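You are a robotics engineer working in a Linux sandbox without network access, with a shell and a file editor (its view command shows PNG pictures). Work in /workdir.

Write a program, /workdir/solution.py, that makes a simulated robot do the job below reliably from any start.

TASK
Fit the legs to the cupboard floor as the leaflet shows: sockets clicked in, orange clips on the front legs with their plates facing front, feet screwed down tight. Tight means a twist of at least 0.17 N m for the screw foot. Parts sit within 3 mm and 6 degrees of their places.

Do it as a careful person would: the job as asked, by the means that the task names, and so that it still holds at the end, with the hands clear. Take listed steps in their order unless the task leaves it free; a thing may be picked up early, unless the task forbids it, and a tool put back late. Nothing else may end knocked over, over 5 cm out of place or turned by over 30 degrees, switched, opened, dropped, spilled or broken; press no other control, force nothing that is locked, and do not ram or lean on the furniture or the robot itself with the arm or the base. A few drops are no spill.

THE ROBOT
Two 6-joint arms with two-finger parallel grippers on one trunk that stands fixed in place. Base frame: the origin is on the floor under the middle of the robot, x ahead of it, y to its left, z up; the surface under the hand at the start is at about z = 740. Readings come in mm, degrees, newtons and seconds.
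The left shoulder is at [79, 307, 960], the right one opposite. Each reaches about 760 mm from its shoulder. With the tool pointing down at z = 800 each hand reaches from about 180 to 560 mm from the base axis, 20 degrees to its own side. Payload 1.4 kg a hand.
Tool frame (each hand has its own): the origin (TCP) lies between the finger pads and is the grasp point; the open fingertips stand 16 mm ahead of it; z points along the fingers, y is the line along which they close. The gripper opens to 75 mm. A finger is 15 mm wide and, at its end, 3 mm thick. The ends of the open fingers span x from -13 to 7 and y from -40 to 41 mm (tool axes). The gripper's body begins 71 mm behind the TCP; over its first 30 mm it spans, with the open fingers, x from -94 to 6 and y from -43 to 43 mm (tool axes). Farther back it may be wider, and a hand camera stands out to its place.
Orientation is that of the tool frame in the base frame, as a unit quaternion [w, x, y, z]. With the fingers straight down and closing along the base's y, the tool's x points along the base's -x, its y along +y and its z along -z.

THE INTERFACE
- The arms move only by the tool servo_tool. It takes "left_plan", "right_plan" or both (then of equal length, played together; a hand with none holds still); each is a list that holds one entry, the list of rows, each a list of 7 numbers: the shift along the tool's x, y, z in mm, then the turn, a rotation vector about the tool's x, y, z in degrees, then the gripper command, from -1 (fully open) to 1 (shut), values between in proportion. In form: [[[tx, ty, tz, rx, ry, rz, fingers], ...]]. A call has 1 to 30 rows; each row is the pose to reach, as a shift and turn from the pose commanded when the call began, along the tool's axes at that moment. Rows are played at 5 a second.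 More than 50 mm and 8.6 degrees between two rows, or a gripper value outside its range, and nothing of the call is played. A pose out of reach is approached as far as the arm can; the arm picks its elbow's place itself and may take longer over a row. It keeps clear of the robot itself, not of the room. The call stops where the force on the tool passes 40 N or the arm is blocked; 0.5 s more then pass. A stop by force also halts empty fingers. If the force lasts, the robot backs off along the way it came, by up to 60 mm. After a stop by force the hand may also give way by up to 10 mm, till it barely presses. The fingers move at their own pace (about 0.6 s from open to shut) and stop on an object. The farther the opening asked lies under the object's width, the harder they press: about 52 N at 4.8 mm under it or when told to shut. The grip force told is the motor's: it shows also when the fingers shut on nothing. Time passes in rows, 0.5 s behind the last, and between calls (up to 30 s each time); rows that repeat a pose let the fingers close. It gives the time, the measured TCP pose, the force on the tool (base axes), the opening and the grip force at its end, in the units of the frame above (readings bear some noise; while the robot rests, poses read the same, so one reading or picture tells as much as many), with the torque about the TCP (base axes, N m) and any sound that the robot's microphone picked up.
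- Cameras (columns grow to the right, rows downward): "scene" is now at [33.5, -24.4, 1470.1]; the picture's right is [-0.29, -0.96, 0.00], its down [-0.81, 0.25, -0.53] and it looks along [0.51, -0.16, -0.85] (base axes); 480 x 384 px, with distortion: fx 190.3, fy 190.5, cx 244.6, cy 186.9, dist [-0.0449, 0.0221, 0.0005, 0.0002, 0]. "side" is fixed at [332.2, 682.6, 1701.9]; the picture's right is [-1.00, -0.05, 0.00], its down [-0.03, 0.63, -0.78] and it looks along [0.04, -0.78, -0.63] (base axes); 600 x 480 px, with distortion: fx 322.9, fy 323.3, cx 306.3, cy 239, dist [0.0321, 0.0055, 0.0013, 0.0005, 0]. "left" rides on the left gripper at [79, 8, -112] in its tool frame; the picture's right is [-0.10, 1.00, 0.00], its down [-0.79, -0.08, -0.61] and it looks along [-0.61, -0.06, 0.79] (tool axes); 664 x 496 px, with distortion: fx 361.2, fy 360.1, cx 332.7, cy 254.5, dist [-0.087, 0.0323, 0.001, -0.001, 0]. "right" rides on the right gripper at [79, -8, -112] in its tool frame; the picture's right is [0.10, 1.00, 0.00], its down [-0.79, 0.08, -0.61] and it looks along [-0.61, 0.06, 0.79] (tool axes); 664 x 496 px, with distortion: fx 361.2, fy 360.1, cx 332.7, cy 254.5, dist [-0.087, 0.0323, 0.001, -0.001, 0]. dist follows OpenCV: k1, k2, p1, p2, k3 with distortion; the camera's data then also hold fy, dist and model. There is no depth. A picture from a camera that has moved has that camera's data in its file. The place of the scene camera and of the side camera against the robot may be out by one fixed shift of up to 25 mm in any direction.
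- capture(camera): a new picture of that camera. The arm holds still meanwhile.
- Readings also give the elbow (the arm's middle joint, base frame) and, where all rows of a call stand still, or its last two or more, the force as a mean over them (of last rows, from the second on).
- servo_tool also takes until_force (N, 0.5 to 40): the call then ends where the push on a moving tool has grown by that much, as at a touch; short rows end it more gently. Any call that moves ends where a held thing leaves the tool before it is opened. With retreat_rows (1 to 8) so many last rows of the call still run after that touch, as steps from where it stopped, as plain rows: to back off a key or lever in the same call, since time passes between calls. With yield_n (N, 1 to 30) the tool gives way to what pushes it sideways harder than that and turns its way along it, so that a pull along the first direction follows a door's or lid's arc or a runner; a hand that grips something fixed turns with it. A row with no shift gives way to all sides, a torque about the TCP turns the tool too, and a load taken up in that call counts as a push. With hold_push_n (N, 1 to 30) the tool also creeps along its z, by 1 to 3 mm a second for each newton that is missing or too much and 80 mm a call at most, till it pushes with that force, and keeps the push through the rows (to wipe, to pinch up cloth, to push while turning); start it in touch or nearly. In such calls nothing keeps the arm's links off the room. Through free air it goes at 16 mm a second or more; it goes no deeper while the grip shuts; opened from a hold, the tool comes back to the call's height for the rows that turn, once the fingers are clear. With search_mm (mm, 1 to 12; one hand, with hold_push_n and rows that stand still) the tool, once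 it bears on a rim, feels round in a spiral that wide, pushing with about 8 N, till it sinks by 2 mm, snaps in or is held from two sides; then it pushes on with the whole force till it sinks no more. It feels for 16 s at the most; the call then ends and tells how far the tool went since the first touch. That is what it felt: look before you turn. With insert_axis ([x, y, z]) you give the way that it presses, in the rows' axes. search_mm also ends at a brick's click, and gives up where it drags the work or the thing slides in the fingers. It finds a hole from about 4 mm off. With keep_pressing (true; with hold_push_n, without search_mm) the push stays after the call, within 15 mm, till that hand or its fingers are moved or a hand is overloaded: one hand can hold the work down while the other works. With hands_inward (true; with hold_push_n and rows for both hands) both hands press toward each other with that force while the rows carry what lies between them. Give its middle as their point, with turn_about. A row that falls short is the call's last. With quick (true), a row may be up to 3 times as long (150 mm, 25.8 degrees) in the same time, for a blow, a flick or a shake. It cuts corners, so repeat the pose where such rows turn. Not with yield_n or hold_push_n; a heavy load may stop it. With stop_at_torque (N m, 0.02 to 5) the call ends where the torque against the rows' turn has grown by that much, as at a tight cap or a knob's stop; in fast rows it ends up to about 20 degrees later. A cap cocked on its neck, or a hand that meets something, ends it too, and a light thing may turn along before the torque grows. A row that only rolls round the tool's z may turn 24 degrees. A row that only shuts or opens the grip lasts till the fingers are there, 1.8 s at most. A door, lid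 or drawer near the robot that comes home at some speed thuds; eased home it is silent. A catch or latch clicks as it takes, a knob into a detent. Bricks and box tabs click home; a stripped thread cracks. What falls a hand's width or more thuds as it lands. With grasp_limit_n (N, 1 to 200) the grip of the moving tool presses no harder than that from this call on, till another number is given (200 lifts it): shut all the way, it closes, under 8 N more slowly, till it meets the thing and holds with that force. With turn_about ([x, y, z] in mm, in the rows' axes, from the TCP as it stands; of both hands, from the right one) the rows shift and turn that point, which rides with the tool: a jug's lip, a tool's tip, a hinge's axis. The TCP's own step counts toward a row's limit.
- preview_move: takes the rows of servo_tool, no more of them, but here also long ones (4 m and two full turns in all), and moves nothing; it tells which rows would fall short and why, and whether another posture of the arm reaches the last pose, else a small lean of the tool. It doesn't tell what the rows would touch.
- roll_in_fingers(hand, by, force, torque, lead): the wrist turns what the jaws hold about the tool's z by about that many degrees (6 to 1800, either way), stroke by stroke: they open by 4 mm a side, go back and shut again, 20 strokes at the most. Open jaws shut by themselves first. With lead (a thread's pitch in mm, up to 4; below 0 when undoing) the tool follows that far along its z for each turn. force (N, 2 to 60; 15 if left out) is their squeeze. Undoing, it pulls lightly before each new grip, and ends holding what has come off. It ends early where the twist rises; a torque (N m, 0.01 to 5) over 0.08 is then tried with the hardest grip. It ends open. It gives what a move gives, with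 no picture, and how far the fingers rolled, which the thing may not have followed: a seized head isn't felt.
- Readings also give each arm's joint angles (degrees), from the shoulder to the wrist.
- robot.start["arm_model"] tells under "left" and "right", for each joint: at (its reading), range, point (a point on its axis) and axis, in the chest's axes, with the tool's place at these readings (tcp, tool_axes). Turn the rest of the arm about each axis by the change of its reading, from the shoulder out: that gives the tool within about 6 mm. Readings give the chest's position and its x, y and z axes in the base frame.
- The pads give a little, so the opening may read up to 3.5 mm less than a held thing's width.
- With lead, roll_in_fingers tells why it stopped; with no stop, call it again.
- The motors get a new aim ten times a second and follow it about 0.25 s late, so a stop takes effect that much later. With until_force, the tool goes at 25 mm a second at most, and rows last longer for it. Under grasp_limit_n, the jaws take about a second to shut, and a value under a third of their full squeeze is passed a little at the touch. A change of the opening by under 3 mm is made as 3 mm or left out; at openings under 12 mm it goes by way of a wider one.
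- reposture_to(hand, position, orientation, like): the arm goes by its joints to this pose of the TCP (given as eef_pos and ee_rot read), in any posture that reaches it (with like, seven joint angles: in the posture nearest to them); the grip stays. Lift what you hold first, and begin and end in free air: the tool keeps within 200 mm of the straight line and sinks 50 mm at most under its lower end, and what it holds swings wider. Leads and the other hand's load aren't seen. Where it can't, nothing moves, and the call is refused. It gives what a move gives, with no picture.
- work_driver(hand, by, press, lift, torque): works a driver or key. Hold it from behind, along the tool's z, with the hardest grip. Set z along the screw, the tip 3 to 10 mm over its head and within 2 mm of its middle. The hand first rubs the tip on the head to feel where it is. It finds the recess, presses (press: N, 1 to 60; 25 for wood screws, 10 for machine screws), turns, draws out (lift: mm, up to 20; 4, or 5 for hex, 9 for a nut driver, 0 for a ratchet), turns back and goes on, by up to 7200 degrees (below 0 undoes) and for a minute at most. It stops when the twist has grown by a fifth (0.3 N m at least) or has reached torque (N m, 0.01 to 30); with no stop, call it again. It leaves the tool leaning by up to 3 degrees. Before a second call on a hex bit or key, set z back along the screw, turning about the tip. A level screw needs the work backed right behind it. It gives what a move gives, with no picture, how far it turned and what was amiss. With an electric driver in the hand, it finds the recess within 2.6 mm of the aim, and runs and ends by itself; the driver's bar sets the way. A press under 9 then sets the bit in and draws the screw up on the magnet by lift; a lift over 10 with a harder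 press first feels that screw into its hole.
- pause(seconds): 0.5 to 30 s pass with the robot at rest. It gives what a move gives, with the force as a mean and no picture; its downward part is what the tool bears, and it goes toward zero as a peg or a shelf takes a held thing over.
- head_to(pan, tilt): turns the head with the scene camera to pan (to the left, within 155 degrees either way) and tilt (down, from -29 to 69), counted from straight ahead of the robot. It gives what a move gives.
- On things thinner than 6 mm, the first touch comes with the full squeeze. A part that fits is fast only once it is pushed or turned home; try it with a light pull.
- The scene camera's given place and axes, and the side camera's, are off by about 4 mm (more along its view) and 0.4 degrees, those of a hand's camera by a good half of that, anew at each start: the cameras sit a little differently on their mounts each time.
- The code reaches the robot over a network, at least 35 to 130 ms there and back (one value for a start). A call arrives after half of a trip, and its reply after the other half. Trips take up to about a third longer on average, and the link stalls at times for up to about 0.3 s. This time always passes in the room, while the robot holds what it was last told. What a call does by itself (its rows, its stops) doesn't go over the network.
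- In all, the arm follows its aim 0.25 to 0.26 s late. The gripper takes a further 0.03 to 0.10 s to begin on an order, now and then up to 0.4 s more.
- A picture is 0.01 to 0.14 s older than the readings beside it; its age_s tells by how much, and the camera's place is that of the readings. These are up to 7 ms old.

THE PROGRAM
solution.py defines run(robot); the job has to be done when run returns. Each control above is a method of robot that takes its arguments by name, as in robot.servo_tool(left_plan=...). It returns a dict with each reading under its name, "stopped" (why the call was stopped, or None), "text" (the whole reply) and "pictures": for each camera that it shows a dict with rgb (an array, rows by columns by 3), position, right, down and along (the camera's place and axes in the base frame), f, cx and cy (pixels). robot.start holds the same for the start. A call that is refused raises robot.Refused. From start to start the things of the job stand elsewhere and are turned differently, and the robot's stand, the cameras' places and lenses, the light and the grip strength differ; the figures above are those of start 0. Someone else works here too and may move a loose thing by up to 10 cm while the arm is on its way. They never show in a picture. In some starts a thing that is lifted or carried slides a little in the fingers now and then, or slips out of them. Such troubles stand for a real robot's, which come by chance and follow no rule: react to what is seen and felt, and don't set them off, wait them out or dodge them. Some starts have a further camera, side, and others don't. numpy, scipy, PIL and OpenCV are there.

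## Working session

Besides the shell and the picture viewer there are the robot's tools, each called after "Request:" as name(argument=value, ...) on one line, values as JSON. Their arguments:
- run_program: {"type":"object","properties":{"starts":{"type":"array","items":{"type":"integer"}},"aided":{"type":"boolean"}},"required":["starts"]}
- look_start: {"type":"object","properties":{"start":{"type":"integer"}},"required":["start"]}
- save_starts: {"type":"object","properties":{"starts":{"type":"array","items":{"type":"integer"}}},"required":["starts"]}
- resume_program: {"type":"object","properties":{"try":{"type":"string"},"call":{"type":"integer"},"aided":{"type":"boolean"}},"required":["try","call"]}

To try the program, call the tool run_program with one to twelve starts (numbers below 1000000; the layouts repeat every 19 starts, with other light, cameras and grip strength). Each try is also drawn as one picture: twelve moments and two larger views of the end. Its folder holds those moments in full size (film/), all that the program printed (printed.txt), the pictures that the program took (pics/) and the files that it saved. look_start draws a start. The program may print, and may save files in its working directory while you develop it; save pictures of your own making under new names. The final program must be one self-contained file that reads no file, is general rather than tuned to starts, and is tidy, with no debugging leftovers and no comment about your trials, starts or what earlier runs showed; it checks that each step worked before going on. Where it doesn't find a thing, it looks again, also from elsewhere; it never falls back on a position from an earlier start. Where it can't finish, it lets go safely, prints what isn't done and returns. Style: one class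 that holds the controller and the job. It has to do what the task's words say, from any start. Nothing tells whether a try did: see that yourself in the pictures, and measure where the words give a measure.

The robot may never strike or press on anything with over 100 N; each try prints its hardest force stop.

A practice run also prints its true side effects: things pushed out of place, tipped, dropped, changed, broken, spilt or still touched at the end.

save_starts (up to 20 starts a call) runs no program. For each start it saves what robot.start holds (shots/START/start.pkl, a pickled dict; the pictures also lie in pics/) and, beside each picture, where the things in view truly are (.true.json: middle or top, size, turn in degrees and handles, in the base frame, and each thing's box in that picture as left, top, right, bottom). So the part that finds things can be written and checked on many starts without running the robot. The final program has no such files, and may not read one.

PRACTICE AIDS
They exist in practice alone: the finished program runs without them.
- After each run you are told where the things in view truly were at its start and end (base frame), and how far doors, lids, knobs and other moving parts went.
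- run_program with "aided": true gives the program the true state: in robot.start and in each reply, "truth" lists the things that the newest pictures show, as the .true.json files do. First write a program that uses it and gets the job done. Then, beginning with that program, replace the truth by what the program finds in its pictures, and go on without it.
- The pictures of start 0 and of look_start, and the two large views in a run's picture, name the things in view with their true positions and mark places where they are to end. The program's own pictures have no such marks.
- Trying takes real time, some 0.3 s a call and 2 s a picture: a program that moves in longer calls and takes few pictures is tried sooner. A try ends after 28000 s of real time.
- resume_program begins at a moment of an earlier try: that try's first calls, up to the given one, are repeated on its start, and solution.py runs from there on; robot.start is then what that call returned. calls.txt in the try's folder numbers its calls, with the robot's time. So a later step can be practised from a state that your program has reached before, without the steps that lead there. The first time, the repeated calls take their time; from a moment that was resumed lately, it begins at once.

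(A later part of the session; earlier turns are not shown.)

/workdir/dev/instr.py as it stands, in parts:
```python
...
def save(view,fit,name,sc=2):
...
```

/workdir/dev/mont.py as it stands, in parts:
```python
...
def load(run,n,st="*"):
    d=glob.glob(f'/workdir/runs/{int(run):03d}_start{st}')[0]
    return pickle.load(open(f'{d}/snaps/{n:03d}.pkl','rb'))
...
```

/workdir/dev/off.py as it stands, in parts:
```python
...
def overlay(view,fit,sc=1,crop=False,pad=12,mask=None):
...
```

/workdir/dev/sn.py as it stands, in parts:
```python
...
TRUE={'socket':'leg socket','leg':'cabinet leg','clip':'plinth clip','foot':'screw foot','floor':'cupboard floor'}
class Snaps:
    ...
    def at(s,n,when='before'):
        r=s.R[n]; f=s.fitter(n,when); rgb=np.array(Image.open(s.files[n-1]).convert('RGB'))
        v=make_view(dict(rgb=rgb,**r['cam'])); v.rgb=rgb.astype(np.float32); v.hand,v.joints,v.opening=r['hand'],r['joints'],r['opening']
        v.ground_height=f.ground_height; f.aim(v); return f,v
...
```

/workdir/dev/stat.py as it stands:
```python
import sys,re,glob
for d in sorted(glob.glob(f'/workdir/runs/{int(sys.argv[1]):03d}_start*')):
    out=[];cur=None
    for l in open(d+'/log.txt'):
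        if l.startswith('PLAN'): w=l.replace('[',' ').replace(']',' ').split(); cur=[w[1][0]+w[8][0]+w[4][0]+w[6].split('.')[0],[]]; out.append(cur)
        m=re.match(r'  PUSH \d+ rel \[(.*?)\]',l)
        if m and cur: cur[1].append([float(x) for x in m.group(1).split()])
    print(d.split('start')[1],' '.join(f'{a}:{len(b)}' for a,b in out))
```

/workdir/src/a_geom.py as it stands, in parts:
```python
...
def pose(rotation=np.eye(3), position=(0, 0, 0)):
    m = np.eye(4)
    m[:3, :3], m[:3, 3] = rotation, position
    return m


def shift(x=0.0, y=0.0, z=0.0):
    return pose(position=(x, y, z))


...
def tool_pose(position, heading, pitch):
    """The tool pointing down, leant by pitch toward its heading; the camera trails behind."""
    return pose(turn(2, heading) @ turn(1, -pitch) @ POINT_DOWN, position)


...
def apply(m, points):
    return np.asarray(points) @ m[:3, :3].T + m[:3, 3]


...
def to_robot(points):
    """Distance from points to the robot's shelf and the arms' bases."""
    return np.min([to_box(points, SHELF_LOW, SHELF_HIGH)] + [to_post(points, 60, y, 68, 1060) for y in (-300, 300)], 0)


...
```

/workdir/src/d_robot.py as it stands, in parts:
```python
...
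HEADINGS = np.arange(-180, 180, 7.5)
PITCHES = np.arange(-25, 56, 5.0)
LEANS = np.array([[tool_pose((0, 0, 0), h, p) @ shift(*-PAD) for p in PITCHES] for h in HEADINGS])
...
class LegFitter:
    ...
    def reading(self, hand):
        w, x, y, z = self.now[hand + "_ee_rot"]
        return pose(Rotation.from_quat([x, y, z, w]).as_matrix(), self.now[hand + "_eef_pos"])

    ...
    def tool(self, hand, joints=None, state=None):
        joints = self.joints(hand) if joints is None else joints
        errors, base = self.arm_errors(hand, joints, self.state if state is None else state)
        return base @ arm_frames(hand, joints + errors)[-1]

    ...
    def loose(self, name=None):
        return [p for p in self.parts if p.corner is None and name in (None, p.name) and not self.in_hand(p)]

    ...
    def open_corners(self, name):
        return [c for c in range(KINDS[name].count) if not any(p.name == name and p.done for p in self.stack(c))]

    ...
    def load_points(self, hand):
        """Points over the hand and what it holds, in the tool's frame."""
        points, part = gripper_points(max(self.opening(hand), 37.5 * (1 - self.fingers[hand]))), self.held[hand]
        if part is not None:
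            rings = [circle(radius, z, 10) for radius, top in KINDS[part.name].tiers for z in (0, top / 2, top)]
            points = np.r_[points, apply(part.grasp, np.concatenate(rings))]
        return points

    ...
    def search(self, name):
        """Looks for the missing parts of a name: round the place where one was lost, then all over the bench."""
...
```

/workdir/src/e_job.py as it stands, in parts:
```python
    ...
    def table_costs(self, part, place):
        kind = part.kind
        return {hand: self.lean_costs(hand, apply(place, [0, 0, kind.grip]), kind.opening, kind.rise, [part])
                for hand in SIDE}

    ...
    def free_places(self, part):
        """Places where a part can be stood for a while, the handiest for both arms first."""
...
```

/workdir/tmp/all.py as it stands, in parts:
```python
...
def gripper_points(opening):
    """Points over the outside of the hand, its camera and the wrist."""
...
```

Request:
run_program(starts=[20,21,27,33,23,24], aided=true)

```text
start 20: the program ran to its end; ended at 1154 s after 780 calls; force stops 0; side effects: none; picture: runs/018_start20/film.png
truly, at the start (base frame, mm): cupboard floor middle [356.0, 87.0, 749.0], turned -13.0 degrees; cabinet leg middle [193.0, -142.0, 786.0], turned -55.0 degrees; cabinet leg middle [278.0, -112.0, 786.0], turned -102.0 degrees; cabinet leg middle [362.0, -107.0, 786.0], turned -84.0 degrees; cabinet leg middle [486.0, -165.0, 786.0], turned -70.0 degrees; plinth clip middle [278.0, -182.0, 748.0], turned -81.0 degrees; plinth clip middle [399.0, -176.0, 748.0], turned -146.0 degrees; screw foot middle [229.0, 395.0, 756.0], turned -164.0 degrees; leg socket middle [308.0, 291.0, 757.0], turned -97.0 degrees; screw foot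 middle [442.0, 402.0, 756.0], turned -98.0 degrees; leg socket middle [397.0, 288.0, 757.0], turned -90.0 degrees; screw foot middle [339.0, 394.0, 756.0], turned 139.0 degrees; leg socket middle [528.0, 309.0, 757.0], turned -89.0 degrees; screw foot middle [584.0, 397.0, 756.0], turned 105.0 degrees; star knob middle [286.0, 590.0, 832.0], turned -90.0 degrees; bridge bar middle [311.0, 590.0, 816.0], turned -90.0 degrees
truly, at the end (base frame, mm): cupboard floor middle [356.0, 88.0, 749.0], turned -13.0 degrees; cabinet leg middle [237.0, 37.0, 809.0], turned -104.0 degrees; cabinet leg middle [477.0, 147.0, 809.0], turned -104.0 degrees; cabinet leg middle [442.0, -9.0, 809.0], turned -104.0 degrees; cabinet leg middle [272.0, 193.0, 809.0], turned -13.0 degrees; plinth clip middle [236.0, 29.0, 807.0], turned -13.0 degrees; plinth clip middle [440.0, -17.0, 807.0], turned -16.0 degrees; leg socket middle [272.0, 193.0, 765.0], turned 167.0 degrees; screw foot middle [272.0, 193.0, 848.0], turned 115.0 degrees; screw foot middle [477.0, 147.0, 848.0], turned -136.0 degrees; leg socket middle [442.0, -9.0, 765.0], turned -103.0 degrees; screw foot middle [237.0, 37.0, 848.0], turned 0.0 degrees; leg socket middle [477.0, 147.0, 765.0], turned -103.0 degrees; screw foot middle [442.0, -9.0, 848.0], turned 39.0 degrees; star knob middle [286.0, 590.0, 832.0], turned -90.0 degrees; bridge bar middle [311.0, 590.0, 816.0], turned -90.0 degrees
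Trying again: a socket is not where it was.
Trying again: no hand can stand a fallen socket up.
Trying again: no hand can stand a fallen socket up.
All legs are fitted.

start 21: the program ran to its end; ended at 1004 s after 658 calls; force stops 0; side effects: none; picture: runs/018_start21/film.png
truly, at the start (base frame, mm): cupboard floor middle [327.0, -108.0, 749.0], turned -86.0 degrees; cabinet leg middle [204.0, -326.0, 786.0], turned -94.0 degrees; cabinet leg middle [337.0, -324.0, 786.0], turned -78.0 degrees; cabinet leg middle [405.0, -312.0, 786.0], turned 31.0 degrees; cabinet leg middle [514.0, -268.0, 786.0], turned -52.0 degrees; plinth clip middle [241.0, -412.0, 748.0], turned -72.0 degrees; plinth clip middle [419.0, -399.0, 748.0], turned -140.0 degrees; leg socket middle [214.0, 133.0, 757.0], turned -88.0 degrees; screw foot middle [210.0, 216.0, 756.0], turned 87.0 degrees; leg socket middle [309.0, 101.0, 757.0], turned -106.0 degrees; screw foot middle [333.0, 216.0, 756.0], turned -79.0 degrees; leg socket middle [384.0, 125.0, 757.0], turned -91.0 degrees; screw foot middle [606.0, 156.0, 756.0], turned 102.0 degrees; leg socket middle [494.0, 135.0, 757.0], turned -56.0 degrees; screw foot middle [436.0, 277.0, 756.0], turned 55.0 degrees; star knob middle [286.0, 390.0, 832.0], turned -90.0 degrees
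truly, at the end (base frame, mm): cupboard floor middle [327.0, -108.0, 749.0], turned -86.0 degrees; cabinet leg middle [259.0, -218.0, 809.0], turned -177.0 degrees; cabinet leg middle [419.0, -207.0, 809.0], turned -86.0 degrees; cabinet leg middle [404.0, 2.0, 809.0], turned 92.0 degrees; cabinet leg middle [244.0, -9.0, 809.0], turned 3.0 degrees; plinth clip middle [252.0, -219.0, 807.0], turned -87.0 degrees; plinth clip middle [237.0, -9.0, 807.0], turned -86.0 degrees; leg socket middle [259.0, -218.0, 766.0], turned 4.0 degrees; screw foot middle [210.0, 216.0, 756.0], turned 87.0 degrees; leg socket middle [419.0, -207.0, 765.0], turned -176.0 degrees; screw foot middle [244.0, -9.0, 848.0], turned -47.0 degrees; leg socket middle [245.0, -9.0, 765.0], turned -176.0 degrees; screw foot middle [259.0, -218.0, 848.0], turned 48.0 degrees; leg socket middle [404.0, 2.0, 765.0], turned -86.0 degrees; screw foot middle [404.0, 2.0, 848.0], turned 23.0 degrees; star knob middle [286.0, 390.0, 832.0], turned -90.0 degrees
Trying again: a foot is not where it was.
Trying again: no hand can take a foot to its corner.
Trying again: no hand can take a foot to its corner.
Trying again: no hand can take a foot to its corner.
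Trying again: no hand can take a foot to its corner.
Trying again: no hand can take a foot to its corner.
Trying again: no hand can take a foot to its corner.
Trying again: no hand can take a foot to its corner.
Trying again: no hand can take a foot to its corner.
Trying again: no hand can take a foot to its corner.
Not done: 1 x foot

start 27: the program ran to its end; ended at 1060 s after 733 calls; force stops 0; side effects: none; picture: runs/018_start27/film.png
truly, at the start (base frame, mm): cupboard floor middle [300.0, 40.0, 749.0], turned -87.0 degrees; cabinet leg middle [215.0, -224.0, 786.0], turned -80.0 degrees; cabinet leg middle [253.0, -159.0, 786.0], turned -80.0 degrees; cabinet leg middle [404.0, -149.0, 786.0], turned -89.0 degrees; cabinet leg middle [588.0, -132.0, 786.0], turned -13.0 degrees; plinth clip middle [296.0, -229.0, 748.0], turned -99.0 degrees; plinth clip middle [496.0, -182.0, 748.0], turned -145.0 degrees; leg socket middle [225.0, 238.0, 757.0], turned -90.0 degrees; leg socket middle [307.0, 264.0, 757.0], turned -92.0 degrees; screw foot middle [426.0, 301.0, 756.0], turned -4.0 degrees; leg socket middle [502.0, 133.0, 757.0], turned -74.0 degrees; screw foot middle [409.0, 383.0, 756.0], turned -47.0 degrees; leg socket middle [513.0, 250.0, 757.0], turned -87.0 degrees; screw foot middle [507.0, 426.0, 756.0], turned -64.0 degrees; star knob middle [286.0, 540.0, 832.0], turned -90.0 degrees; bridge bar middle [311.0, 540.0, 816.0], turned -90.0 degrees
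truly, at the end (base frame, mm): cupboard floor middle [300.0, 40.0, 749.0], turned -87.0 degrees; cabinet leg middle [380.0, 149.0, 809.0], turned 2.0 degrees; cabinet leg middle [220.0, 142.0, 809.0], turned -89.0 degrees; cabinet leg middle [389.0, -61.0, 809.0], turned 1.0 degrees; plinth clip middle [212.0, 142.0, 807.0], turned -89.0 degrees; leg socket middle [220.0, 142.0, 765.0], turned -87.0 degrees; screw foot middle [220.0, 142.0, 848.0], turned -17.0 degrees; leg socket middle [390.0, -61.0, 765.0], turned -87.0 degrees; screw foot middle [380.0, 149.0, 848.0], turned -75.0 degrees; leg socket middle [380.0, 149.0, 765.0], turned -87.0 degrees; screw foot middle [389.0, -61.0, 848.0], turned -134.0 degrees; star knob middle [286.0, 540.0, 832.0], turned -90.0 degrees; bridge bar middle [311.0, 540.0, 816.0], turned -90.0 degrees; cracked roller middle [286.0, 540.0, 789.0], turned -90.0 degrees
All legs are fitted.

start 33: the program ran to its end; ended at 1134 s after 771 calls; force stops 0; side effects: none; picture: runs/018_start33/film.png
truly, at the start (base frame, mm): cupboard floor middle [367.0, -9.0, 749.0], turned -84.0 degrees; cabinet leg middle [181.0, -178.0, 786.0], turned -83.0 degrees; cabinet leg middle [241.0, -216.0, 786.0], turned -69.0 degrees; cabinet leg middle [315.0, -214.0, 786.0], turned -75.0 degrees; cabinet leg middle [482.0, -262.0, 786.0], turned -92.0 degrees; plinth clip middle [223.0, -317.0, 748.0], turned -73.0 degrees; plinth clip middle [406.0, -241.0, 748.0], turned -148.0 degrees; leg socket middle [215.0, 198.0, 757.0], turned -96.0 degrees; screw foot middle [209.0, 304.0, 756.0], turned -163.0 degrees; leg socket middle [296.0, 211.0, 757.0], turned -98.0 degrees; screw foot middle [295.0, 302.0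, 756.0], turned -78.0 degrees; leg socket middle [389.0, 242.0, 757.0], turned -94.0 degrees; screw foot middle [394.0, 318.0, 756.0], turned 96.0 degrees; leg socket middle [491.0, 207.0, 757.0], turned -74.0 degrees; screw foot middle [609.0, 253.0, 756.0], turned 85.0 degrees; star knob middle [286.0, 490.0, 832.0], turned -90.0 degrees
truly, at the end (base frame, mm): cupboard floor middle [368.0, -9.0, 749.0], turned -84.0 degrees; cabinet leg middle [181.0, -178.0, 786.0], turned -83.0 degrees; cabinet leg middle [305.0, -122.0, 809.0], turned 6.0 degrees; cabinet leg middle [281.0, 86.0, 809.0], turned 6.0 degrees; cabinet leg middle [464.0, -104.0, 809.0], turned -83.0 degrees; plinth clip middle [223.0, -317.0, 748.0], turned -73.0 degrees; plinth clip middle [406.0, -241.0, 748.0], turned -148.0 degrees; leg socket middle [281.0, 87.0, 765.0], turned -174.0 degrees; screw foot middle [209.0, 304.0, 756.0], turned -163.0 degrees; leg socket middle [464.0, -104.0, 766.0], turned -174.0 degrees; screw foot middle [295.0, 302.0, 756.0], turned -78.0 degrees; leg socket middle [305.0, -122.0, 765.0], turned -174.0 degrees; screw foot middle [394.0, 318.0, 756.0], turned 96.0 degrees; leg socket middle [440.0, 105.0, 766.0], turned -84.0 degrees; screw foot middle [609.0, 253.0, 756.0], turned 85.0 degrees; star knob middle [286.0, 490.0, 832.0], turned -90.0 degrees
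Trying again: a leg is not where it was.
Trying again: a leg is not where it was.
Trying again: a leg is not where it was.
Trying again: a leg is not where it was.
Trying again: a leg can't be found.
Trying again: a leg can't be found.
Trying again: a leg can't be found.
Trying again: a leg can't be found.
Trying again: a leg is not where it was.
Trying again: a leg is not where it was.
Not done: 1 x leg, 2 x clip, 4 x foot

start 23: the program ran to its end; ended at 941 s after 648 calls; force stops 0; side effects: none; picture: runs/018_start23/film.png
truly, at the start (base frame, mm): cupboard floor middle [346.0, 35.0, 749.0], turned -90.0 degrees; cabinet leg middle [227.0, -155.0, 786.0], turned -74.0 degrees; cabinet leg middle [292.0, -184.0, 786.0], turned -89.0 degrees; cabinet leg middle [407.0, -154.0, 786.0], turned -75.0 degrees; cabinet leg middle [480.0, -190.0, 786.0], turned -9.0 degrees; plinth clip middle [279.0, -252.0, 748.0], turned -51.0 degrees; plinth clip middle [394.0, -245.0, 748.0], turned -136.0 degrees; leg socket middle [208.0, 260.0, 757.0], turned -102.0 degrees; screw foot middle [181.0, 341.0, 756.0], turned 106.0 degrees; leg socket middle [294.0, 257.0, 757.0], turned -78.0 degrees; screw foot middle [350.0, 386.0, 756.0], turned 51.0 degrees; leg socket middle [382.0, 298.0, 757.0], turned -101.0 degrees; screw foot middle [563.0, 321.0, 756.0], turned 3.0 degrees; leg socket middle [491.0, 238.0, 757.0], turned 24.0 degrees; screw foot middle [467.0, 439.0, 756.0], turned -134.0 degrees; star knob middle [286.0, 540.0, 832.0], turned -90.0 degrees
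truly, at the end (base frame, mm): cupboard floor middle [346.0, 35.0, 749.0], turned -90.0 degrees; cabinet leg middle [430.0, 140.0, 809.0], turned -90.0 degrees; cabinet leg middle [271.0, -70.0, 809.0], turned -91.0 degrees; cabinet leg middle [270.0, 140.0, 809.0], turned -1.0 degrees; cabinet leg middle [431.0, -70.0, 809.0], turned -1.0 degrees; plinth clip middle [263.0, -70.0, 807.0], turned -90.0 degrees; plinth clip middle [262.0, 140.0, 807.0], turned -91.0 degrees; leg socket middle [270.0, 140.0, 765.0], turned -90.0 degrees; screw foot middle [181.0, 341.0, 756.0], turned 106.0 degrees; leg socket middle [430.0, 140.0, 765.0], turned -90.0 degrees; screw foot middle [270.0, 140.0, 848.0], turned 87.0 degrees; leg socket middle [271.0, -70.0, 765.0], turned -180.0 degrees; screw foot middle [431.0, -70.0, 848.0], turned -47.0 degrees; leg socket middle [431.0, -70.0, 765.0], turned 0.0 degrees; screw foot middle [271.0, -70.0, 848.0], turned 148.0 degrees; star knob middle [286.0, 540.0, 832.0], turned -90.0 degrees
Trying again: the way to a foot is blocked.
Trying again: the way to a foot is blocked.
Trying again: a foot is not where it was.
Trying again: a foot is not where it was.
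Trying again: a foot is not where it was.
Trying again: the way to a foot is blocked.
Trying again: the way to a foot is blocked.
Trying again: the way to a foot is blocked.
Trying again: a foot is not where it was.
Trying again: the way to a foot is blocked.
Not done: 1 x foot

start 24: the program ran to its end; ended at 1085 s after 732 calls; force stops 0; side effects: none; picture: runs/018_start24/film.png
truly, at the start (base frame, mm): cupboard floor middle [345.0, -15.0, 749.0], turned -90.0 degrees; cabinet leg middle [202.0, -270.0, 786.0], turned -68.0 degrees; cabinet leg middle [269.0, -206.0, 786.0], turned -83.0 degrees; cabinet leg middle [396.0, -211.0, 786.0], turned -80.0 degrees; cabinet leg middle [497.0, -207.0, 786.0], turned -45.0 degrees; plinth clip middle [299.0, -294.0, 748.0], turned -80.0 degrees; plinth clip middle [489.0, -302.0, 748.0], turned -122.0 degrees; leg socket middle [221.0, 217.0, 757.0], turned -166.0 degrees; screw foot middle [201.0, 301.0, 756.0], turned 140.0 degrees; leg socket middle [311.0, 233.0, 757.0], turned -92.0 degrees; screw foot middle [458.0, 382.0, 756.0], turned -25.0 degrees; leg socket middle [387.0, 214.0, 757.0], turned -110.0 degrees; screw foot middle [360.0, 317.0, 756.0], turned 136.0 degrees; leg socket middle [473.0, 245.0, 757.0], turned -79.0 degrees; screw foot middle [621.0, 296.0, 756.0], turned -51.0 degrees; cupboard legs leaflet middle [639.0, -70.0, 873.0], turned -89.0 degrees
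truly, at the end (base frame, mm): cupboard floor middle [346.0, -15.0, 749.0], turned -90.0 degrees; cabinet leg middle [270.0, -120.0, 809.0], turned -91.0 degrees; cabinet leg middle [430.0, 90.0, 809.0], turned -2.0 degrees; cabinet leg middle [430.0, -120.0, 809.0], turned -91.0 degrees; cabinet leg middle [270.0, 90.0, 809.0], turned -1.0 degrees; plinth clip middle [263.0, -120.0, 807.0], turned -90.0 degrees; plinth clip middle [262.0, 90.0, 807.0], turned -90.0 degrees; leg socket middle [270.0, 90.0, 765.0], turned -90.0 degrees; screw foot middle [430.0, 90.0, 848.0], turned -109.0 degrees; leg socket middle [430.0, 90.0, 765.0], turned -90.0 degrees; screw foot middle [270.0, -120.0, 848.0], turned -102.0 degrees; leg socket middle [270.0, -120.0, 765.0], turned -180.0 degrees; screw foot middle [270.0, 90.0, 848.0], turned 164.0 degrees; leg socket middle [430.0, -120.0, 765.0], turned -90.0 degrees; screw foot middle [430.0, -120.0, 848.0], turned -99.0 degrees; star knob middle [286.0, 490.0, 832.0], turned -90.0 degrees
All legs are fitted.
```

```bash
cd /workdir; python3 dev/stat.py 18; for s in 20 21 33 23; do echo == $s; grep -E "SETBACK|FOUND|SEARCHED|TRAVEL|RIGHTING|jig|CRASH" runs/018_start$s/log.txt | cut -c1-170 | head -24; done
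```

```text
20 s3l20:1 s1l20:1 s0l5:1 s2l0:0 s2l-25:1 l2r25:1 l1r20:1 l3l20:1 l0r-15:2 c1r20:1 c0r0:1 f3l20:1 f1l25:1 f0l15:1 f2l-10:1
21 s0l15:1 s2l20:1 s3r20:1 s1r-10:1 l2r20:1 l0r20:1 l3r15:1 l1r-15:1 c0r15:1 c1r-5:1 f2l20:1 f1l30:0 f0l10:1 f1l40:1
23 s1l20:3 s3l25:1 s2l15:1 s0l-5:1 l0r20:1 l3r20:1 l1r15:1 l2l15:1 c0r20:1 c1r10:1 f1l25:1 f3l30:1 f0l10:1 f2l-20:0 f2l-20:0 f2l-20:0 f2l-20:0 f2l-20:0 f2l-20:0 f2l-20:0 f2l-20:0 f2l-15:0 f2l-20:0
24 s1l20:6 s2l15:1 s3l30:1 s0l0:1 l0r20:1 l3r20:1 l2l25:1 l1r-10:1 c1r10:1 c0r25:1 f1l20:1 f0l10:1 f3l35:1 f2l-20:1
27 s2l20:1 s3l20:1 s1l0:1 s0l-5:1 l0r20:1 l2l20:5 l3r25:1 l1r0:2 c0r20:1 c1r5:1 f1l20:1 f2l20:1 f3l25:1 f0l-25:1
33 s2l20:1 s1l20:7 s3r25:1 s0l-5:1 l3r20:1 l0r15:1 l1r10:1 l2l0:0 lNr-5:0 l2l0:0 l2l0:0 lNr-5:0 lNr-10:0
== 20
FOUND leg [([487.0, -164.0], 21, 0), ([277.0, -110.0], 77, 0), ([363.0, -106.0], 7, 0), ([192.0, -143.0], 43, 0)] 0.9s
FOUND socket [([221.0, 319.0], 0, 0), ([305.0, 294.0], -7, 0), ([395.0, 293.0], 0, 0), ([526.0, 313.0], 1, 0)] 0.4s
FOUND clip [([285.0, -178.0], -81, 0), ([404.0, -182.0], -146, 0)] 2.1s
FOUND foot [([440.0, 406.0], 0, 0), ([337.0, 398.0], 0, 0), ([582.0, 401.0], 0, 0), ([227.0, 399.0], 0, 0)] 0.2s
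survey True floor [354.8  89.7 -12.5] jig [192. 379. 445.] 
SETBACK a socket is not where it was # 117 p 34 156.6
FOUND socket [([178.0, 240.0], 77, 180)] 1.0s
SEARCHED socket missing 0 1.9s
SETBACK no hand can stand a fallen socket up # 126 p 37 166.2
FOUND socket [([178.0, 232.0], 76, 180)] 0.6s
SEARCHED socket missing 0 1.3s
SETBACK no hand can stand a fallen socket up # 134 p 40 175.2
FOUND socket [] 0.7s
FOUND socket [] 0.1s
FOUND socket [([179.0, 230.0], 75, 0)] 0.2s
SEARCHED socket missing 0 10.7s
== 21
FOUND leg [([514.0, -266.0], 39, 0), ([336.0, -322.0], 12, 0), ([405.0, -309.0], 30, 0), ([203.0, -324.0], -4, 0)] 0.8s
FOUND socket [([382.0, 129.0], -1, 0), ([493.0, 139.0], 34, 0), ([308.0, 104.0], 74, 0), ([212.0, 135.0], 2, 0)] 0.4s
FOUND clip [([248.0, -409.0], -72, 0), ([424.0, -403.0], -139, 0)] 1.9s
FOUND foot [([604.0, 162.0], 0, 0), ([331.0, 220.0], 0, 0), ([435.0, 282.0], 0, 0), ([207.0, 219.0], 0, 0)] 0.2s
survey True floor [ 325.1 -106.   -85.9] jig [210. 395. 244.] 
SETBACK a foot is not where it was # 366 p 90 528.6
FOUND foot [([659.0, 172.0], 0, 0)] 0.8s
SEARCHED foot missing 0 1.5s
SETBACK no hand can take a foot to its corner # 582 p 127 888.6
FOUND foot [([206.0, 216.0], 0, 0)] 0.8s
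SEARCHED foot missing 0 1.5s
SETBACK no hand can take a foot to its corner # 594 p 130 908.5
FOUND foot [([207.0, 218.0], 0, 0)] 0.8s
SEARCHED foot missing 0 1.5s
SETBACK no hand can take a foot to its corner # 603 p 133 921.7
FOUND foot [([207.0, 218.0], 0, 0)] 0.6s
SEARCHED foot missing 0 1.3s
SETBACK no hand can take a foot to its corner # 612 p 136 934.6
FOUND foot [([207.0, 218.0], 0, 0)] 0.7s
SEARCHED foot missing 0 1.4s
SETBACK no hand can take a foot to its corner # 621 p 139 947.3
FOUND foot [([207.0, 217.0], 0, 0)] 0.6s
SEARCHED foot missing 0 1.3s
SETBACK no hand can take a foot to its corner # 630 p 142 960.1
== 33
FOUND leg [([477.0, -265.0], -2, 0), ([309.0, -212.0], 16, 0), ([236.0, -215.0], 21, 0)] 0.9s
FOUND socket [([292.0, 213.0], 82, 0), ([386.0, 243.0], 86, 0), ([211.0, 200.0], -6, 0), ([487.0, 209.0], 16, 0)] 0.5s
FOUND clip [([404.0, -247.0], -148, 0), ([226.0, -313.0], -73, 0)] 2.1s
FOUND foot [([206.0, 306.0], 0, 0), ([391.0, 319.0], 0, 0), ([292.0, 304.0], 0, 0), ([606.0, 254.0], 0, 0)] 0.2s
FOUND leg [] 0.7s
FOUND leg [] 0.8s
SEARCHED leg missing 1 9.0s
survey True floor [362.6  -8.4 -83.9] jig [196. 381. 346.] 
FOUND leg [] 0.5s
FOUND leg [] 0.6s
SEARCHED leg missing 1 6.6s
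FOUND leg [] 0.4s
FOUND leg [] 0.5s
SEARCHED leg missing 1 7.0s
FOUND leg [([174.0, -177.0], 96, 0)] 0.3s
SEARCHED leg missing 0 2.9s
SETBACK a leg is not where it was # 434 p 116 590.8
FOUND leg [] 0.2s
FOUND leg [([175.0, -177.0], 7, 0)] 0.4s
SEARCHED leg missing 0 4.5s
SETBACK a leg is not where it was # 475 p 128 656.7
FOUND leg [([175.0, -176.0], 19, 0)] 0.2s
SEARCHED leg missing 0 0.9s
SETBACK a leg is not where it was # 490 p 132 688.7
== 23
FOUND leg [([295.0, -187.0], -1, 0), ([484.0, -200.0], -10, 0), ([412.0, -160.0], 16, 0), ([231.0, -158.0], 15, 0)] 1.0s
FOUND socket [([307.0, 252.0], 10, 0), ([503.0, 230.0], 23, 0), ([396.0, 294.0], 78, 0), ([221.0, 256.0], 77, 0)] 0.4s
FOUND clip [([402.0, -258.0], -137, 0), ([287.0, -251.0], -52, 0)] 1.7s
FOUND foot [([484.0, 432.0], 0, 0), ([367.0, 380.0], 0, 0), ([577.0, 312.0], 0, 0), ([196.0, 341.0], 0, 0)] 0.2s
survey True floor [354.   28.5 -91.3] jig [211. 396. 385.] 
TRAVEL FAILED left [197.9 339.2 805.5] [205.3 338.2 816.4] # 584
SETBACK the way to a foot is blocked # 584 p 123 855.2
TRAVEL FAILED left [197.9 339.2 805.5] [205.2 338.5 836.4] # 587
SETBACK the way to a foot is blocked # 587 p 123 860.1
SETBACK a foot is not where it was # 591 p 124 865.7
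FOUND foot [([195.0, 339.0], 0, 0)] 0.7s
SEARCHED foot missing 0 1.3s
SETBACK a foot is not where it was # 603 p 128 880.9
FOUND foot [([195.0, 339.0], 0, 0)] 0.7s
SEARCHED foot missing 0 1.2s
SETBACK a foot is not where it was # 615 p 132 895.5
FOUND foot [([195.0, 339.0], 0, 0)] 0.6s
SEARCHED foot missing 0 1.1s
TRAVEL FAILED left [197.4 337.4 805.5] [206.8 337.3 813. ] # 626
SETBACK the way to a foot is blocked # 626 p 135 909.3
TRAVEL FAILED left [197.6 338.  805.5] [206.6 337.3 813.7] # 629
SETBACK the way to a foot is blocked # 629 p 135 913.7
TRAVEL FAILED left [197.4 337.4 805.5] [206.7 337.3 813.7] # 632
SETBACK the way to a foot is blocked # 632 p 135 918.0
```

```bash
cd /workdir && grep -E "PLAN" runs/018_start21/log.txt | tail -5; cat > tmp/t43.py <<'EOF'
exec(open('/workdir/dev/sn.py').read())
S=Snaps(18,21); f,v=S.at(133,'after'); p=f.loose('foot')[0]; print(p.pose[:3,3],f.state[:21],f.jig)
c=f.table_costs(p,p.pose); 
for h in c: 
    i=np.unravel_index(c[h].argmin(),c[h].shape); print(h,c[h].min(),HEADINGS[i[0]],PITCHES[i[1]],np.isfinite(c[h]).sum())
print([q[:3,3] for q in f.free_places(p)], f.open_corners('foot'))
for q in f.free_places(p): print(q[:3,3],{h:round(x.min(),1) for h,x in f.table_costs(p,q).items()})
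tools=shift(*apply(p.pose,[0,0,27]))@LEANS
room=np.minimum(f.room('left',tools),f.room('left',shift(z=31)@tools))
for i,h in enumerate(HEADINGS):
    if room[i].max()>0:
        g=[to_robot(apply(t,gripper_points(74))).min() for t in tools[i]]; g2=[to_robot(apply(shift(z=31)@t,gripper_points(74))).min() for t in tools[i]]
        print(h,' '.join(f'{a:3.0f}/{min(b,d):3.0f}' for a,b,d in list(zip(room[i],g,g2))[:10]))
ims=[]
for run,st,n in((18,33,116),(18,23,124),(18,20,34),(18,20,37)):
    f,v=Snaps(run,st).at(n); ims.append(overlay(v,Record(),mask=v.robot))
Image.fromarray(np.concatenate([np.concatenate(ims[:2],1),np.concatenate(ims[2:],1)])).save('tmp/a.png')
EOF
python3 tmp/t43.py
```

```text
PLAN clip [ 247.5 -408.9] right 15.0 -5.0 -> 1 cost 4.2 0.3s
PLAN foot [435.5 282. ] left -7.5 20.0 -> 2 cost 1.3 1.3s
PLAN foot [604.2 161.8] left -15.0 30.0 -> 1 cost 2.6 1.0s
PLAN foot [331.5 220.1] left -90.0 10.0 -> 0 cost 2.2 1.0s
PLAN foot [659.4 171.9] left -15.0 40.0 -> 1 cost 3.6 0.6sTraceback (most recent call last):
  File "/workdir/tmp/t43.py", line 2, in <module>
    S=Snaps(18,21); f,v=S.at(133,'after'); p=f.loose('foot')[0]; print(p.pose[:3,3],f.state[:21],f.jig)
                                             ~~~~~~~~~~~~~~~^^^
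IndexError: list index out of range
```

```bash
cd /workdir && sed -i "s/f,v=S.at(133,'after'); p=f.loose('foot')\[0\]/f,v=S.at(127,'after'); p=f.loose('foot')[0] if f.loose('foot') else Record(name='foot',kind=KINDS['foot'],pose=upright(207,218,TABLE),corner=None,done=False)/" tmp/t43.py && python3 tmp/t43.py
```

```text
[207.3 218.9 740. ] [ 0.1  0.2  0.1  0.2  0.9  0.8 -1.3  1.4  0.5  0.2 -0.8  0.7  0.1  1.1 -0.   0.   0.1  0.   0.   0.5  1. ] (np.float64(210.1758675177264), np.float64(395.1758675177264), np.float64(244.0040652182311))
right inf -180.0 -25.0 0
left inf -180.0 -25.0 0
[array([280., 120., 740.]), array([360., 120., 740.]), array([320., 160., 740.]), array([240., 160., 740.]), array([440., 120., 740.]), array([400., 160., 740.]), array([440., 200., 740.])] [1, 3]
[280. 120. 740.] {'right': np.float64(0.7), 'left': np.float64(0.8)}
[360. 120. 740.] {'right': np.float64(0.8), 'left': np.float64(0.6)}
[320. 160. 740.] {'right': np.float64(0.9), 'left': np.float64(0.7)}
[240. 160. 740.] {'right': np.float64(1.9), 'left': np.float64(1.4)}
[440. 120. 740.] {'right': np.float64(1.2), 'left': np.float64(0.5)}
[400. 160. 740.] {'right': np.float64(1.3), 'left': np.float64(0.5)}
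[440. 200. 740.] {'right': np.float64(2.3), 'left': np.float64(0.5)}
-172.5  -1/-41  -0/-33   1/-31  -5/-27 -10/-25 -15/-21 -20/-23 -24/-24 -28/-22 -31/-18
-165.0   3/-29   4/-26   5/-25   5/-25  -1/-25  -6/-21 -11/-25 -16/-24 -21/-23 -25/-21
-157.5   8/-25   7/-24   8/-25   9/-25   8/-25   2/-21  -3/-25  -8/-24 -13/-25 -18/-22
-150.0  12/-25  11/-24  11/-25  11/-25  12/-25  11/-21   5/-25  -0/-24  -6/-25 -11/-22
-142.5  16/-25  15/-24  14/-25  14/-25  14/-25  15/-21  13/-25   8/-24   2/-25  -3/-22
-135.0  20/-25  18/-24  17/-25  16/-25  16/-25  16/-21  17/-25  15/-24  10/-25   4/-23
-127.5  24/-25  22/-24  20/-25  19/-25  18/-25  17/-21  17/-25  18/-24  17/-25  12/-23
-120.0  27/-25  25/-24  23/-25  21/-25  20/-25  19/-21  18/-25  18/-24  18/-25  19/-23
-112.5  31/-25  28/-24  26/-25  23/-25  21/-25  20/-21  19/-25  18/-24  17/-25  18/-23
-105.0  34/-25  31/-24  28/-25  25/-25  23/-25  21/-21  19/-25  18/-24  17/-25  16/-23
-97.5  37/-25  34/-24  31/-25  27/-25  25/-25  22/-21  20/-23  18/-24  16/-25  15/-25
-90.0  40/-25  36/-24  33/-25  29/-25  26/-25  23/-19  20/-23  18/-24  16/-25  14/-25
-82.5  42/-25  39/-23  35/-21  31/-24  27/-22  24/-19  21/-21  18/-24  15/-24  13/-25
-75.0  40/-23  41/-21  36/-19  33/-18  29/-18  25/-19  21/-20  18/-21  14/-22  11/-25
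-67.5  39/-17  42/-19  38/-19  34/-18  30/-18  26/-18  22/-19  18/-20  14/-22  11/-25
-60.0  38/-12  42/-14  39/-16  35/-18  31/-18  26/-18  22/-19  18/-20  14/-22  10/-25
-52.5  37/ -6  41/ -9  40/-12  36/-15  31/-17  27/-18  22/-19  18/-20  13/-22   9/-25
-45.0  36/  2  40/ -2  41/ -5  36/ -9  32/-12  27/-16  22/-19  18/-22  13/-30   9/-36
-37.5  36/ 11  40/  7  42/  3  37/ -1  32/ -5  27/ -9  23/-15  18/-24  13/-34   8/-43
-30.0  35/ 16  40/ 15  42/ 11  37/  7  32/  3  27/ -2  23/-11  18/-22  13/-32   8/-41
-22.5  35/ 20  40/ 20  42/ 19  37/ 16  32/  9  27/ -1  23/-12  18/-23  13/-33   8/-42
-15.0  36/ 25  40/ 25  41/ 24  37/ 18  32/  8  27/ -2  22/-13  18/-23  13/-32   9/-39
-7.5  36/ 30  41/ 30  41/ 29  36/ 19  31/  9  27/  1  22/ -8  18/-16  13/-22   9/-26
0.0  37/ 34  41/ 35  40/ 31  35/ 22  31/ 14  26/  8  22/  1  18/ -4  14/-12  10/-23
7.5  39/ 30  42/ 30  38/ 29  34/ 28  30/ 22  26/ 17  22/  9  18/ -1  14/-12  10/-23
15.0  40/ 25  41/ 25  37/ 24  33/ 24  29/ 20  25/ 15  21/  8  18/ -1  14/-12  11/-23
22.5  42/ 20  39/ 20  35/ 19  31/ 16  28/ 11  24/  6  21/  0  18/ -6  15/-12  12/-23
30.0  41/ 16  37/ 15  33/ 11  30/  7  26/  3  23/ -2  20/ -8  18/-13  15/-19  13/-24
37.5  38/ 11  34/  7  31/  3  28/ -1  25/ -5  22/ -9  20/-15  18/-20  16/-22  15/-25
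45.0  35/  2  32/ -2  29/ -5  26/ -9  23/-12  21/-16  19/-19  18/-20  17/-22  16/-25
52.5  32/ -6  29/ -9  26/-12  24/-15  22/-17  20/-18  19/-19  18/-20  17/-22  17/-25
60.0  28/-12  26/-14  24/-16  22/-18  20/-18  19/-18  18/-19  18/-20  18/-22  18/-25
67.5  25/-17  23/-19  21/-19  19/-18  18/-18  18/-18  17/-19  18/-20  19/-22  15/-25
75.0  21/-23  19/-21  18/-19  17/-18  16/-18  16/-19  17/-20  18/-21  13/-22   8/-25
82.5  17/-25  16/-23  15/-21  14/-24  14/-22  15/-19  16/-21  11/-24   6/-24   0/-25
90.0  13/-25  12/-24  12/-25  12/-25  13/-25  14/-19   9/-23   3/-24  -2/-25  -7/-25
97.5   9/-25   8/-24   9/-25   9/-25  11/-25   6/-21   1/-23  -4/-24  -9/-25 -14/-25
105.0   4/-25   5/-24   5/-25   7/-25   3/-25  -3/-21  -8/-25 -12/-24 -17/-25 -21/-23
112.5  -0/-38   1/-31   2/-29  -1/-26  -6/-25 -11/-21 -16/-25 -20/-24 -24/-25 -28/-23
```

View /workdir/tmp/a.png

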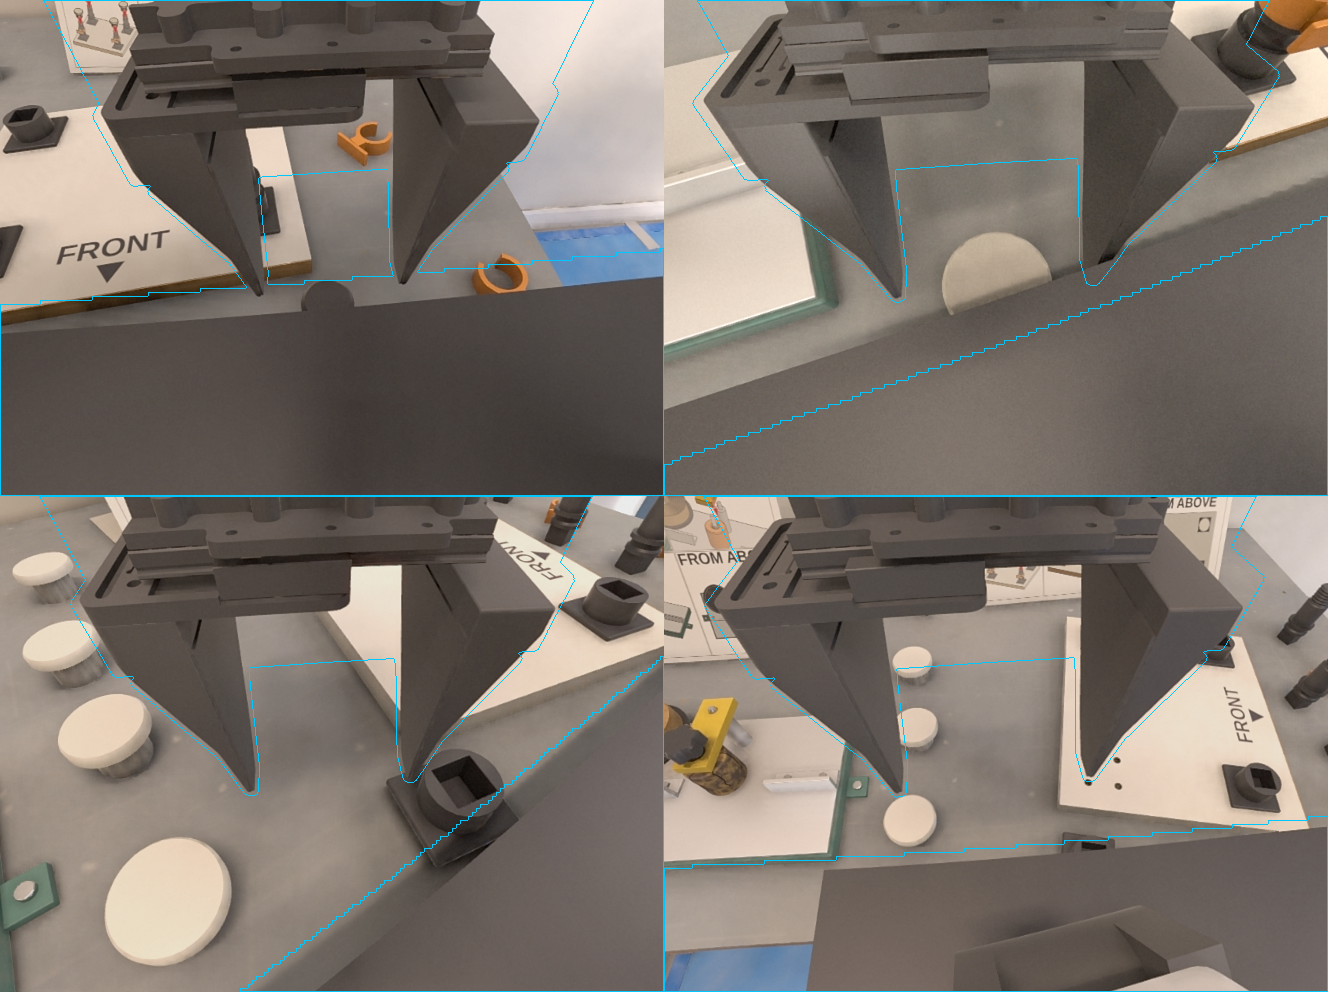

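```bash
cd /workdir && grep -n -A14 -m1 "CHECKPOINT 58" runs/018_start23/log.txt | cut -c1-330; cat tmp/t27.py; cat dev/x7.py | head -60; ls runs/017_start13; cut -c1-200 runs/017_start13/log.txt | head -40
```

```text
537:CHECKPOINT 582 851.2 foot
538-PLAN foot [195.5 340.6] left -30.0 -20.0 -> 2 cost 14.3 0.3s
539-  #583 t=854.5 servo l {} F [0.7, 0.4, 1.5] Tz -0.02 w 74.5 0.0 | left hand out of reach, approached as far as the arm can: row 12 (row 12: the arm would meet the robot's body; short by 11.0 mm and 0.0 degrees)
540-  #584 t=855.2 servo l {} F [0.2, 0.4, 0.5] Tz 0.0 w 74.5 0.0 | left hand out of reach, approached as far as the arm can: row 1 (row 1: the arm would meet the robot's body; short by 14.0 mm and 0.0 degrees)
541-TRAVEL FAILED left [197.9 339.2 805.5] [205.3 338.2 816.4] # 584
542-SETBACK the way to a foot is blocked # 584 p 123 855.2
543-  #585 t=856.4 servo l {} F [-1.2, 0.7, -1.6] Tz -0.01 w 74.5 0.2 | left hand out of reach, approached as far as the arm can: row 3 (row 3: the arm would meet the robot's body; short by 7.0 mm and 0.0 degrees)
544-CHECKPOINT 585 856.4 foot
545-PLAN foot [195.5 340.6] left -30.0 -20.0 -> 2 cost 20.3 2.2s
546-  #586 t=859.4 servo l {} F [0.4, -0.3, -2.1] Tz 0.03 w 74.5 0.1 | left hand out of reach, approached as far as the arm can: row 1 (row 1: the arm would meet the robot's body; short by 32.0 mm and 0.0 degrees)
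547-  #587 t=860.1 servo l {} F [0.1, 0.4, -2.5] Tz -0.04 w 74.5 0.0 | left hand out of reach, approached as far as the arm can: row 1 (row 1: the arm would meet the robot's body; short by 33.0 mm and 0.0 degrees)
548-TRAVEL FAILED left [197.9 339.2 805.5] [205.2 338.5 836.4] # 587
549-SETBACK the way to a foot is blocked # 587 p 123 860.1
550-CHECKPOINT 588 861.3 foot
551-PLAN foot [195.5 340.6] left -15.0 -20.0 -> 2 cost 25.9 2.2s
exec(open('/workdir/dev/sn.py').read())
run,st,a,b,what=sys.argv[1:6]
f=open(rundir(run,st)+'/calls.pkl','rb'); n=-1
while True:
    name,k,o=pickle.load(f); n+=1
    if int(a)<=n<=int(b):
        if name=='capture': print(n,name,[(x['centre'],x['tilt']) for x in o.get('truth',[]) if what in x['name']])
        else: print(n,name,o['clock'],[ (h,o[h+'_eef_pos'],o[h+'_gripper_width'],o[h+'_grasp_force']) for h in SIDE if h+'_plan' in k],len(list(k.values())[0][0]),o.get('heard'),o['stopped'])
    if n>int(b): break
def run(robot):
    f=LegFitter(Rec(robot)); rng=np.random.default_rng(0); out=[]
    for hand in SIDE:
        f.park(hand)
    for hand in SIDE:
        f.take_turn(hand)
        f.travel(hand,tool_pose((300,-260*SIDE[hand],980),0,0)); n=0
        while n<260:
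            x,y,h,p=rng.uniform(170,290),-SIDE[hand]*rng.uniform(-120,440),rng.uniform(-110,110),rng.uniform(-25,35)
            zs=np.linspace(950,760,28); P=np.array([tool_pose((x,y,z),h,p) for z in zs])
            if joint_room(hand,P).min()<4: continue
            if n==130: f.set_fingers(hand,50)
            o=inverse(f.reading(hand)); rows=[[float(v) for v in to_step(o@q)]+[f.fingers[hand]] for q in P]
            try: r=robot.preview_move(**{hand+'_plan':[rows]})
            except robot.Refused as e: log(e); continue
            n+=1; out.append((hand,x,y,h,p,f.opening(hand),r['text']))
            if n<4: log(r['text'],list(r))
    pickle.dump(out,open('prev.pkl','wb'))
calls.pkl
calls.txt
film
film.png
log.txt
pics
prev.pkl
printed.txt
solution.py
right hand would fall short: row 27, 28 (row 27: the arm would meet the robot's body; short by 9.0 mm and 0.0 degrees; no clear posture reaches the last pose from here; it does with the tool turned by
every row is in reach ['stopped', 'text', 'every row is in reach', 'truth', 'pictures']
every row is in reach ['stopped', 'text', 'every row is in reach', 'truth', 'pictures']
every row is in reach ['stopped', 'text', 'every row is in reach', 'truth', 'pictures']
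every row is in reach ['stopped', 'text', 'every row is in reach', 'truth', 'pictures']
every row is in reach ['stopped', 'text', 'every row is in reach', 'truth', 'pictures']
```

```bash
cd /workdir && cat > tmp/t44.py <<'EOF'
exec(open('/workdir/dev/sn.py').read())
P=pickle.load(open('/workdir/runs/017_start13/prev.pkl','rb')); import re
zs=np.linspace(950,760,28); A=[];B=[]
for hand,x,y,h,p,op,text in P:
    T=np.array([tool_pose((x,y,z),h,p) for z in zs]); pts=gripper_points(op)
    g=np.array([to_robot(apply(t,pts)).min() for t in T])
    m=re.search(r'row (\d+): the arm would meet',text)
    if m: k=int(m.group(1))-1; A.append((g[k],g[k-1] if k else 99,x,y,h,p,zs[k],op))
    elif 'every row' in text: B.append((g.min(),x,y,h,p,op))
A=np.array(A);B=np.array(B); print(len(A),len(B))
print('gap at first blocked',np.percentile(A[:,0],[0,5,25,50,75,90,95,100])); print('free min',np.sort(B[:,0])[:30])
print(A[np.argsort(-A[:,0])[:12]])
S=Snaps(18,23); f,v=S.at(124); print(f.reading('left')[:3,3],f.tool('left')[:3,3],to_robot(apply(f.reading('left'),f.load_points('left'))).min(),to_robot(apply(f.tool('left'),f.load_points('left'))).min())
for x in S.R[9]['truth']+S.R[16]['truth']:
    if x['name'] not in TRUE.values(): print(x)
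EOF
python3 tmp/t44.py | cut -c1-300
```

```text
242 278
gap at first blocked [-45.7 -20.5 -12.8  -8.8  -5.6  -4.5  -3.5  -0.6]
free min [-25.4 -23.2 -21.3 -19.7 -12.  -11.9 -11.7 -11.1 -10.7 -10.6 -10.1  -9.8  -9.7  -9.3  -9.   -8.6  -8.2  -8.1  -8.   -7.8  -7.5  -7.3  -7.1  -7.1  -6.4  -6.3  -5.8  -5.8  -5.7  -5.7]
[[  -0.6    4.2  199.   410.4    5.1   17.7  795.2   50. ]
 [  -1.1    2.1  202.4  437.4   17.3   28.1  823.3   75. ]
 [  -1.9   -1.9  273.7 -272.9  -45.3   21.1  774.1   75. ]
 [  -2.    -1.9  192.5   92.7   35.1   29.8  858.5   75. ]
 [  -2.4   -2.4  207.9   17.7   83.6   23.7  858.5   75. ]
 [  -2.4   -1.8  201.9 -181.8  -12.6   30.9  823.3   75. ]
 [  -2.7   -2.7  213.8   60.9   28.4   30.6  823.3   75. ]
 [  -3.1   -2.9  174.   406.2   -9.1   17.3  858.5   50. ]
 [  -3.2   -3.2  194.2  423.2  -44.8   18.5  865.6   75. ]
 [  -3.3   -3.3  198.1   22.6  -24.5   15.6  816.3   50. ]
 [  -3.4   -2.5  183.2 -230.   -18.9   11.9  858.5   75. ]
 [  -3.5   -2.9  191.5 -146.1   18.2   21.2  830.4   50. ]]
[185.9 344.3 812.9] [198.8 339.7 804.8] 0.4916820140132971 14.888731998715238
{'name': 'star knob', 'centre': [286.0, 540.0, 832.0], 'size': [36.0, 31.0, 23.0], 'yaw': -90.0, 'tilt': 0, 'foot_top_z': [821.0, 844.0]}
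{'name': 'bridge bar', 'centre': [311.0, 540.0, 816.0], 'size': [32.0, 82.0, 10.0], 'yaw': -90.0, 'tilt': 0, 'foot_top_z': [811.0, 821.0]}
```

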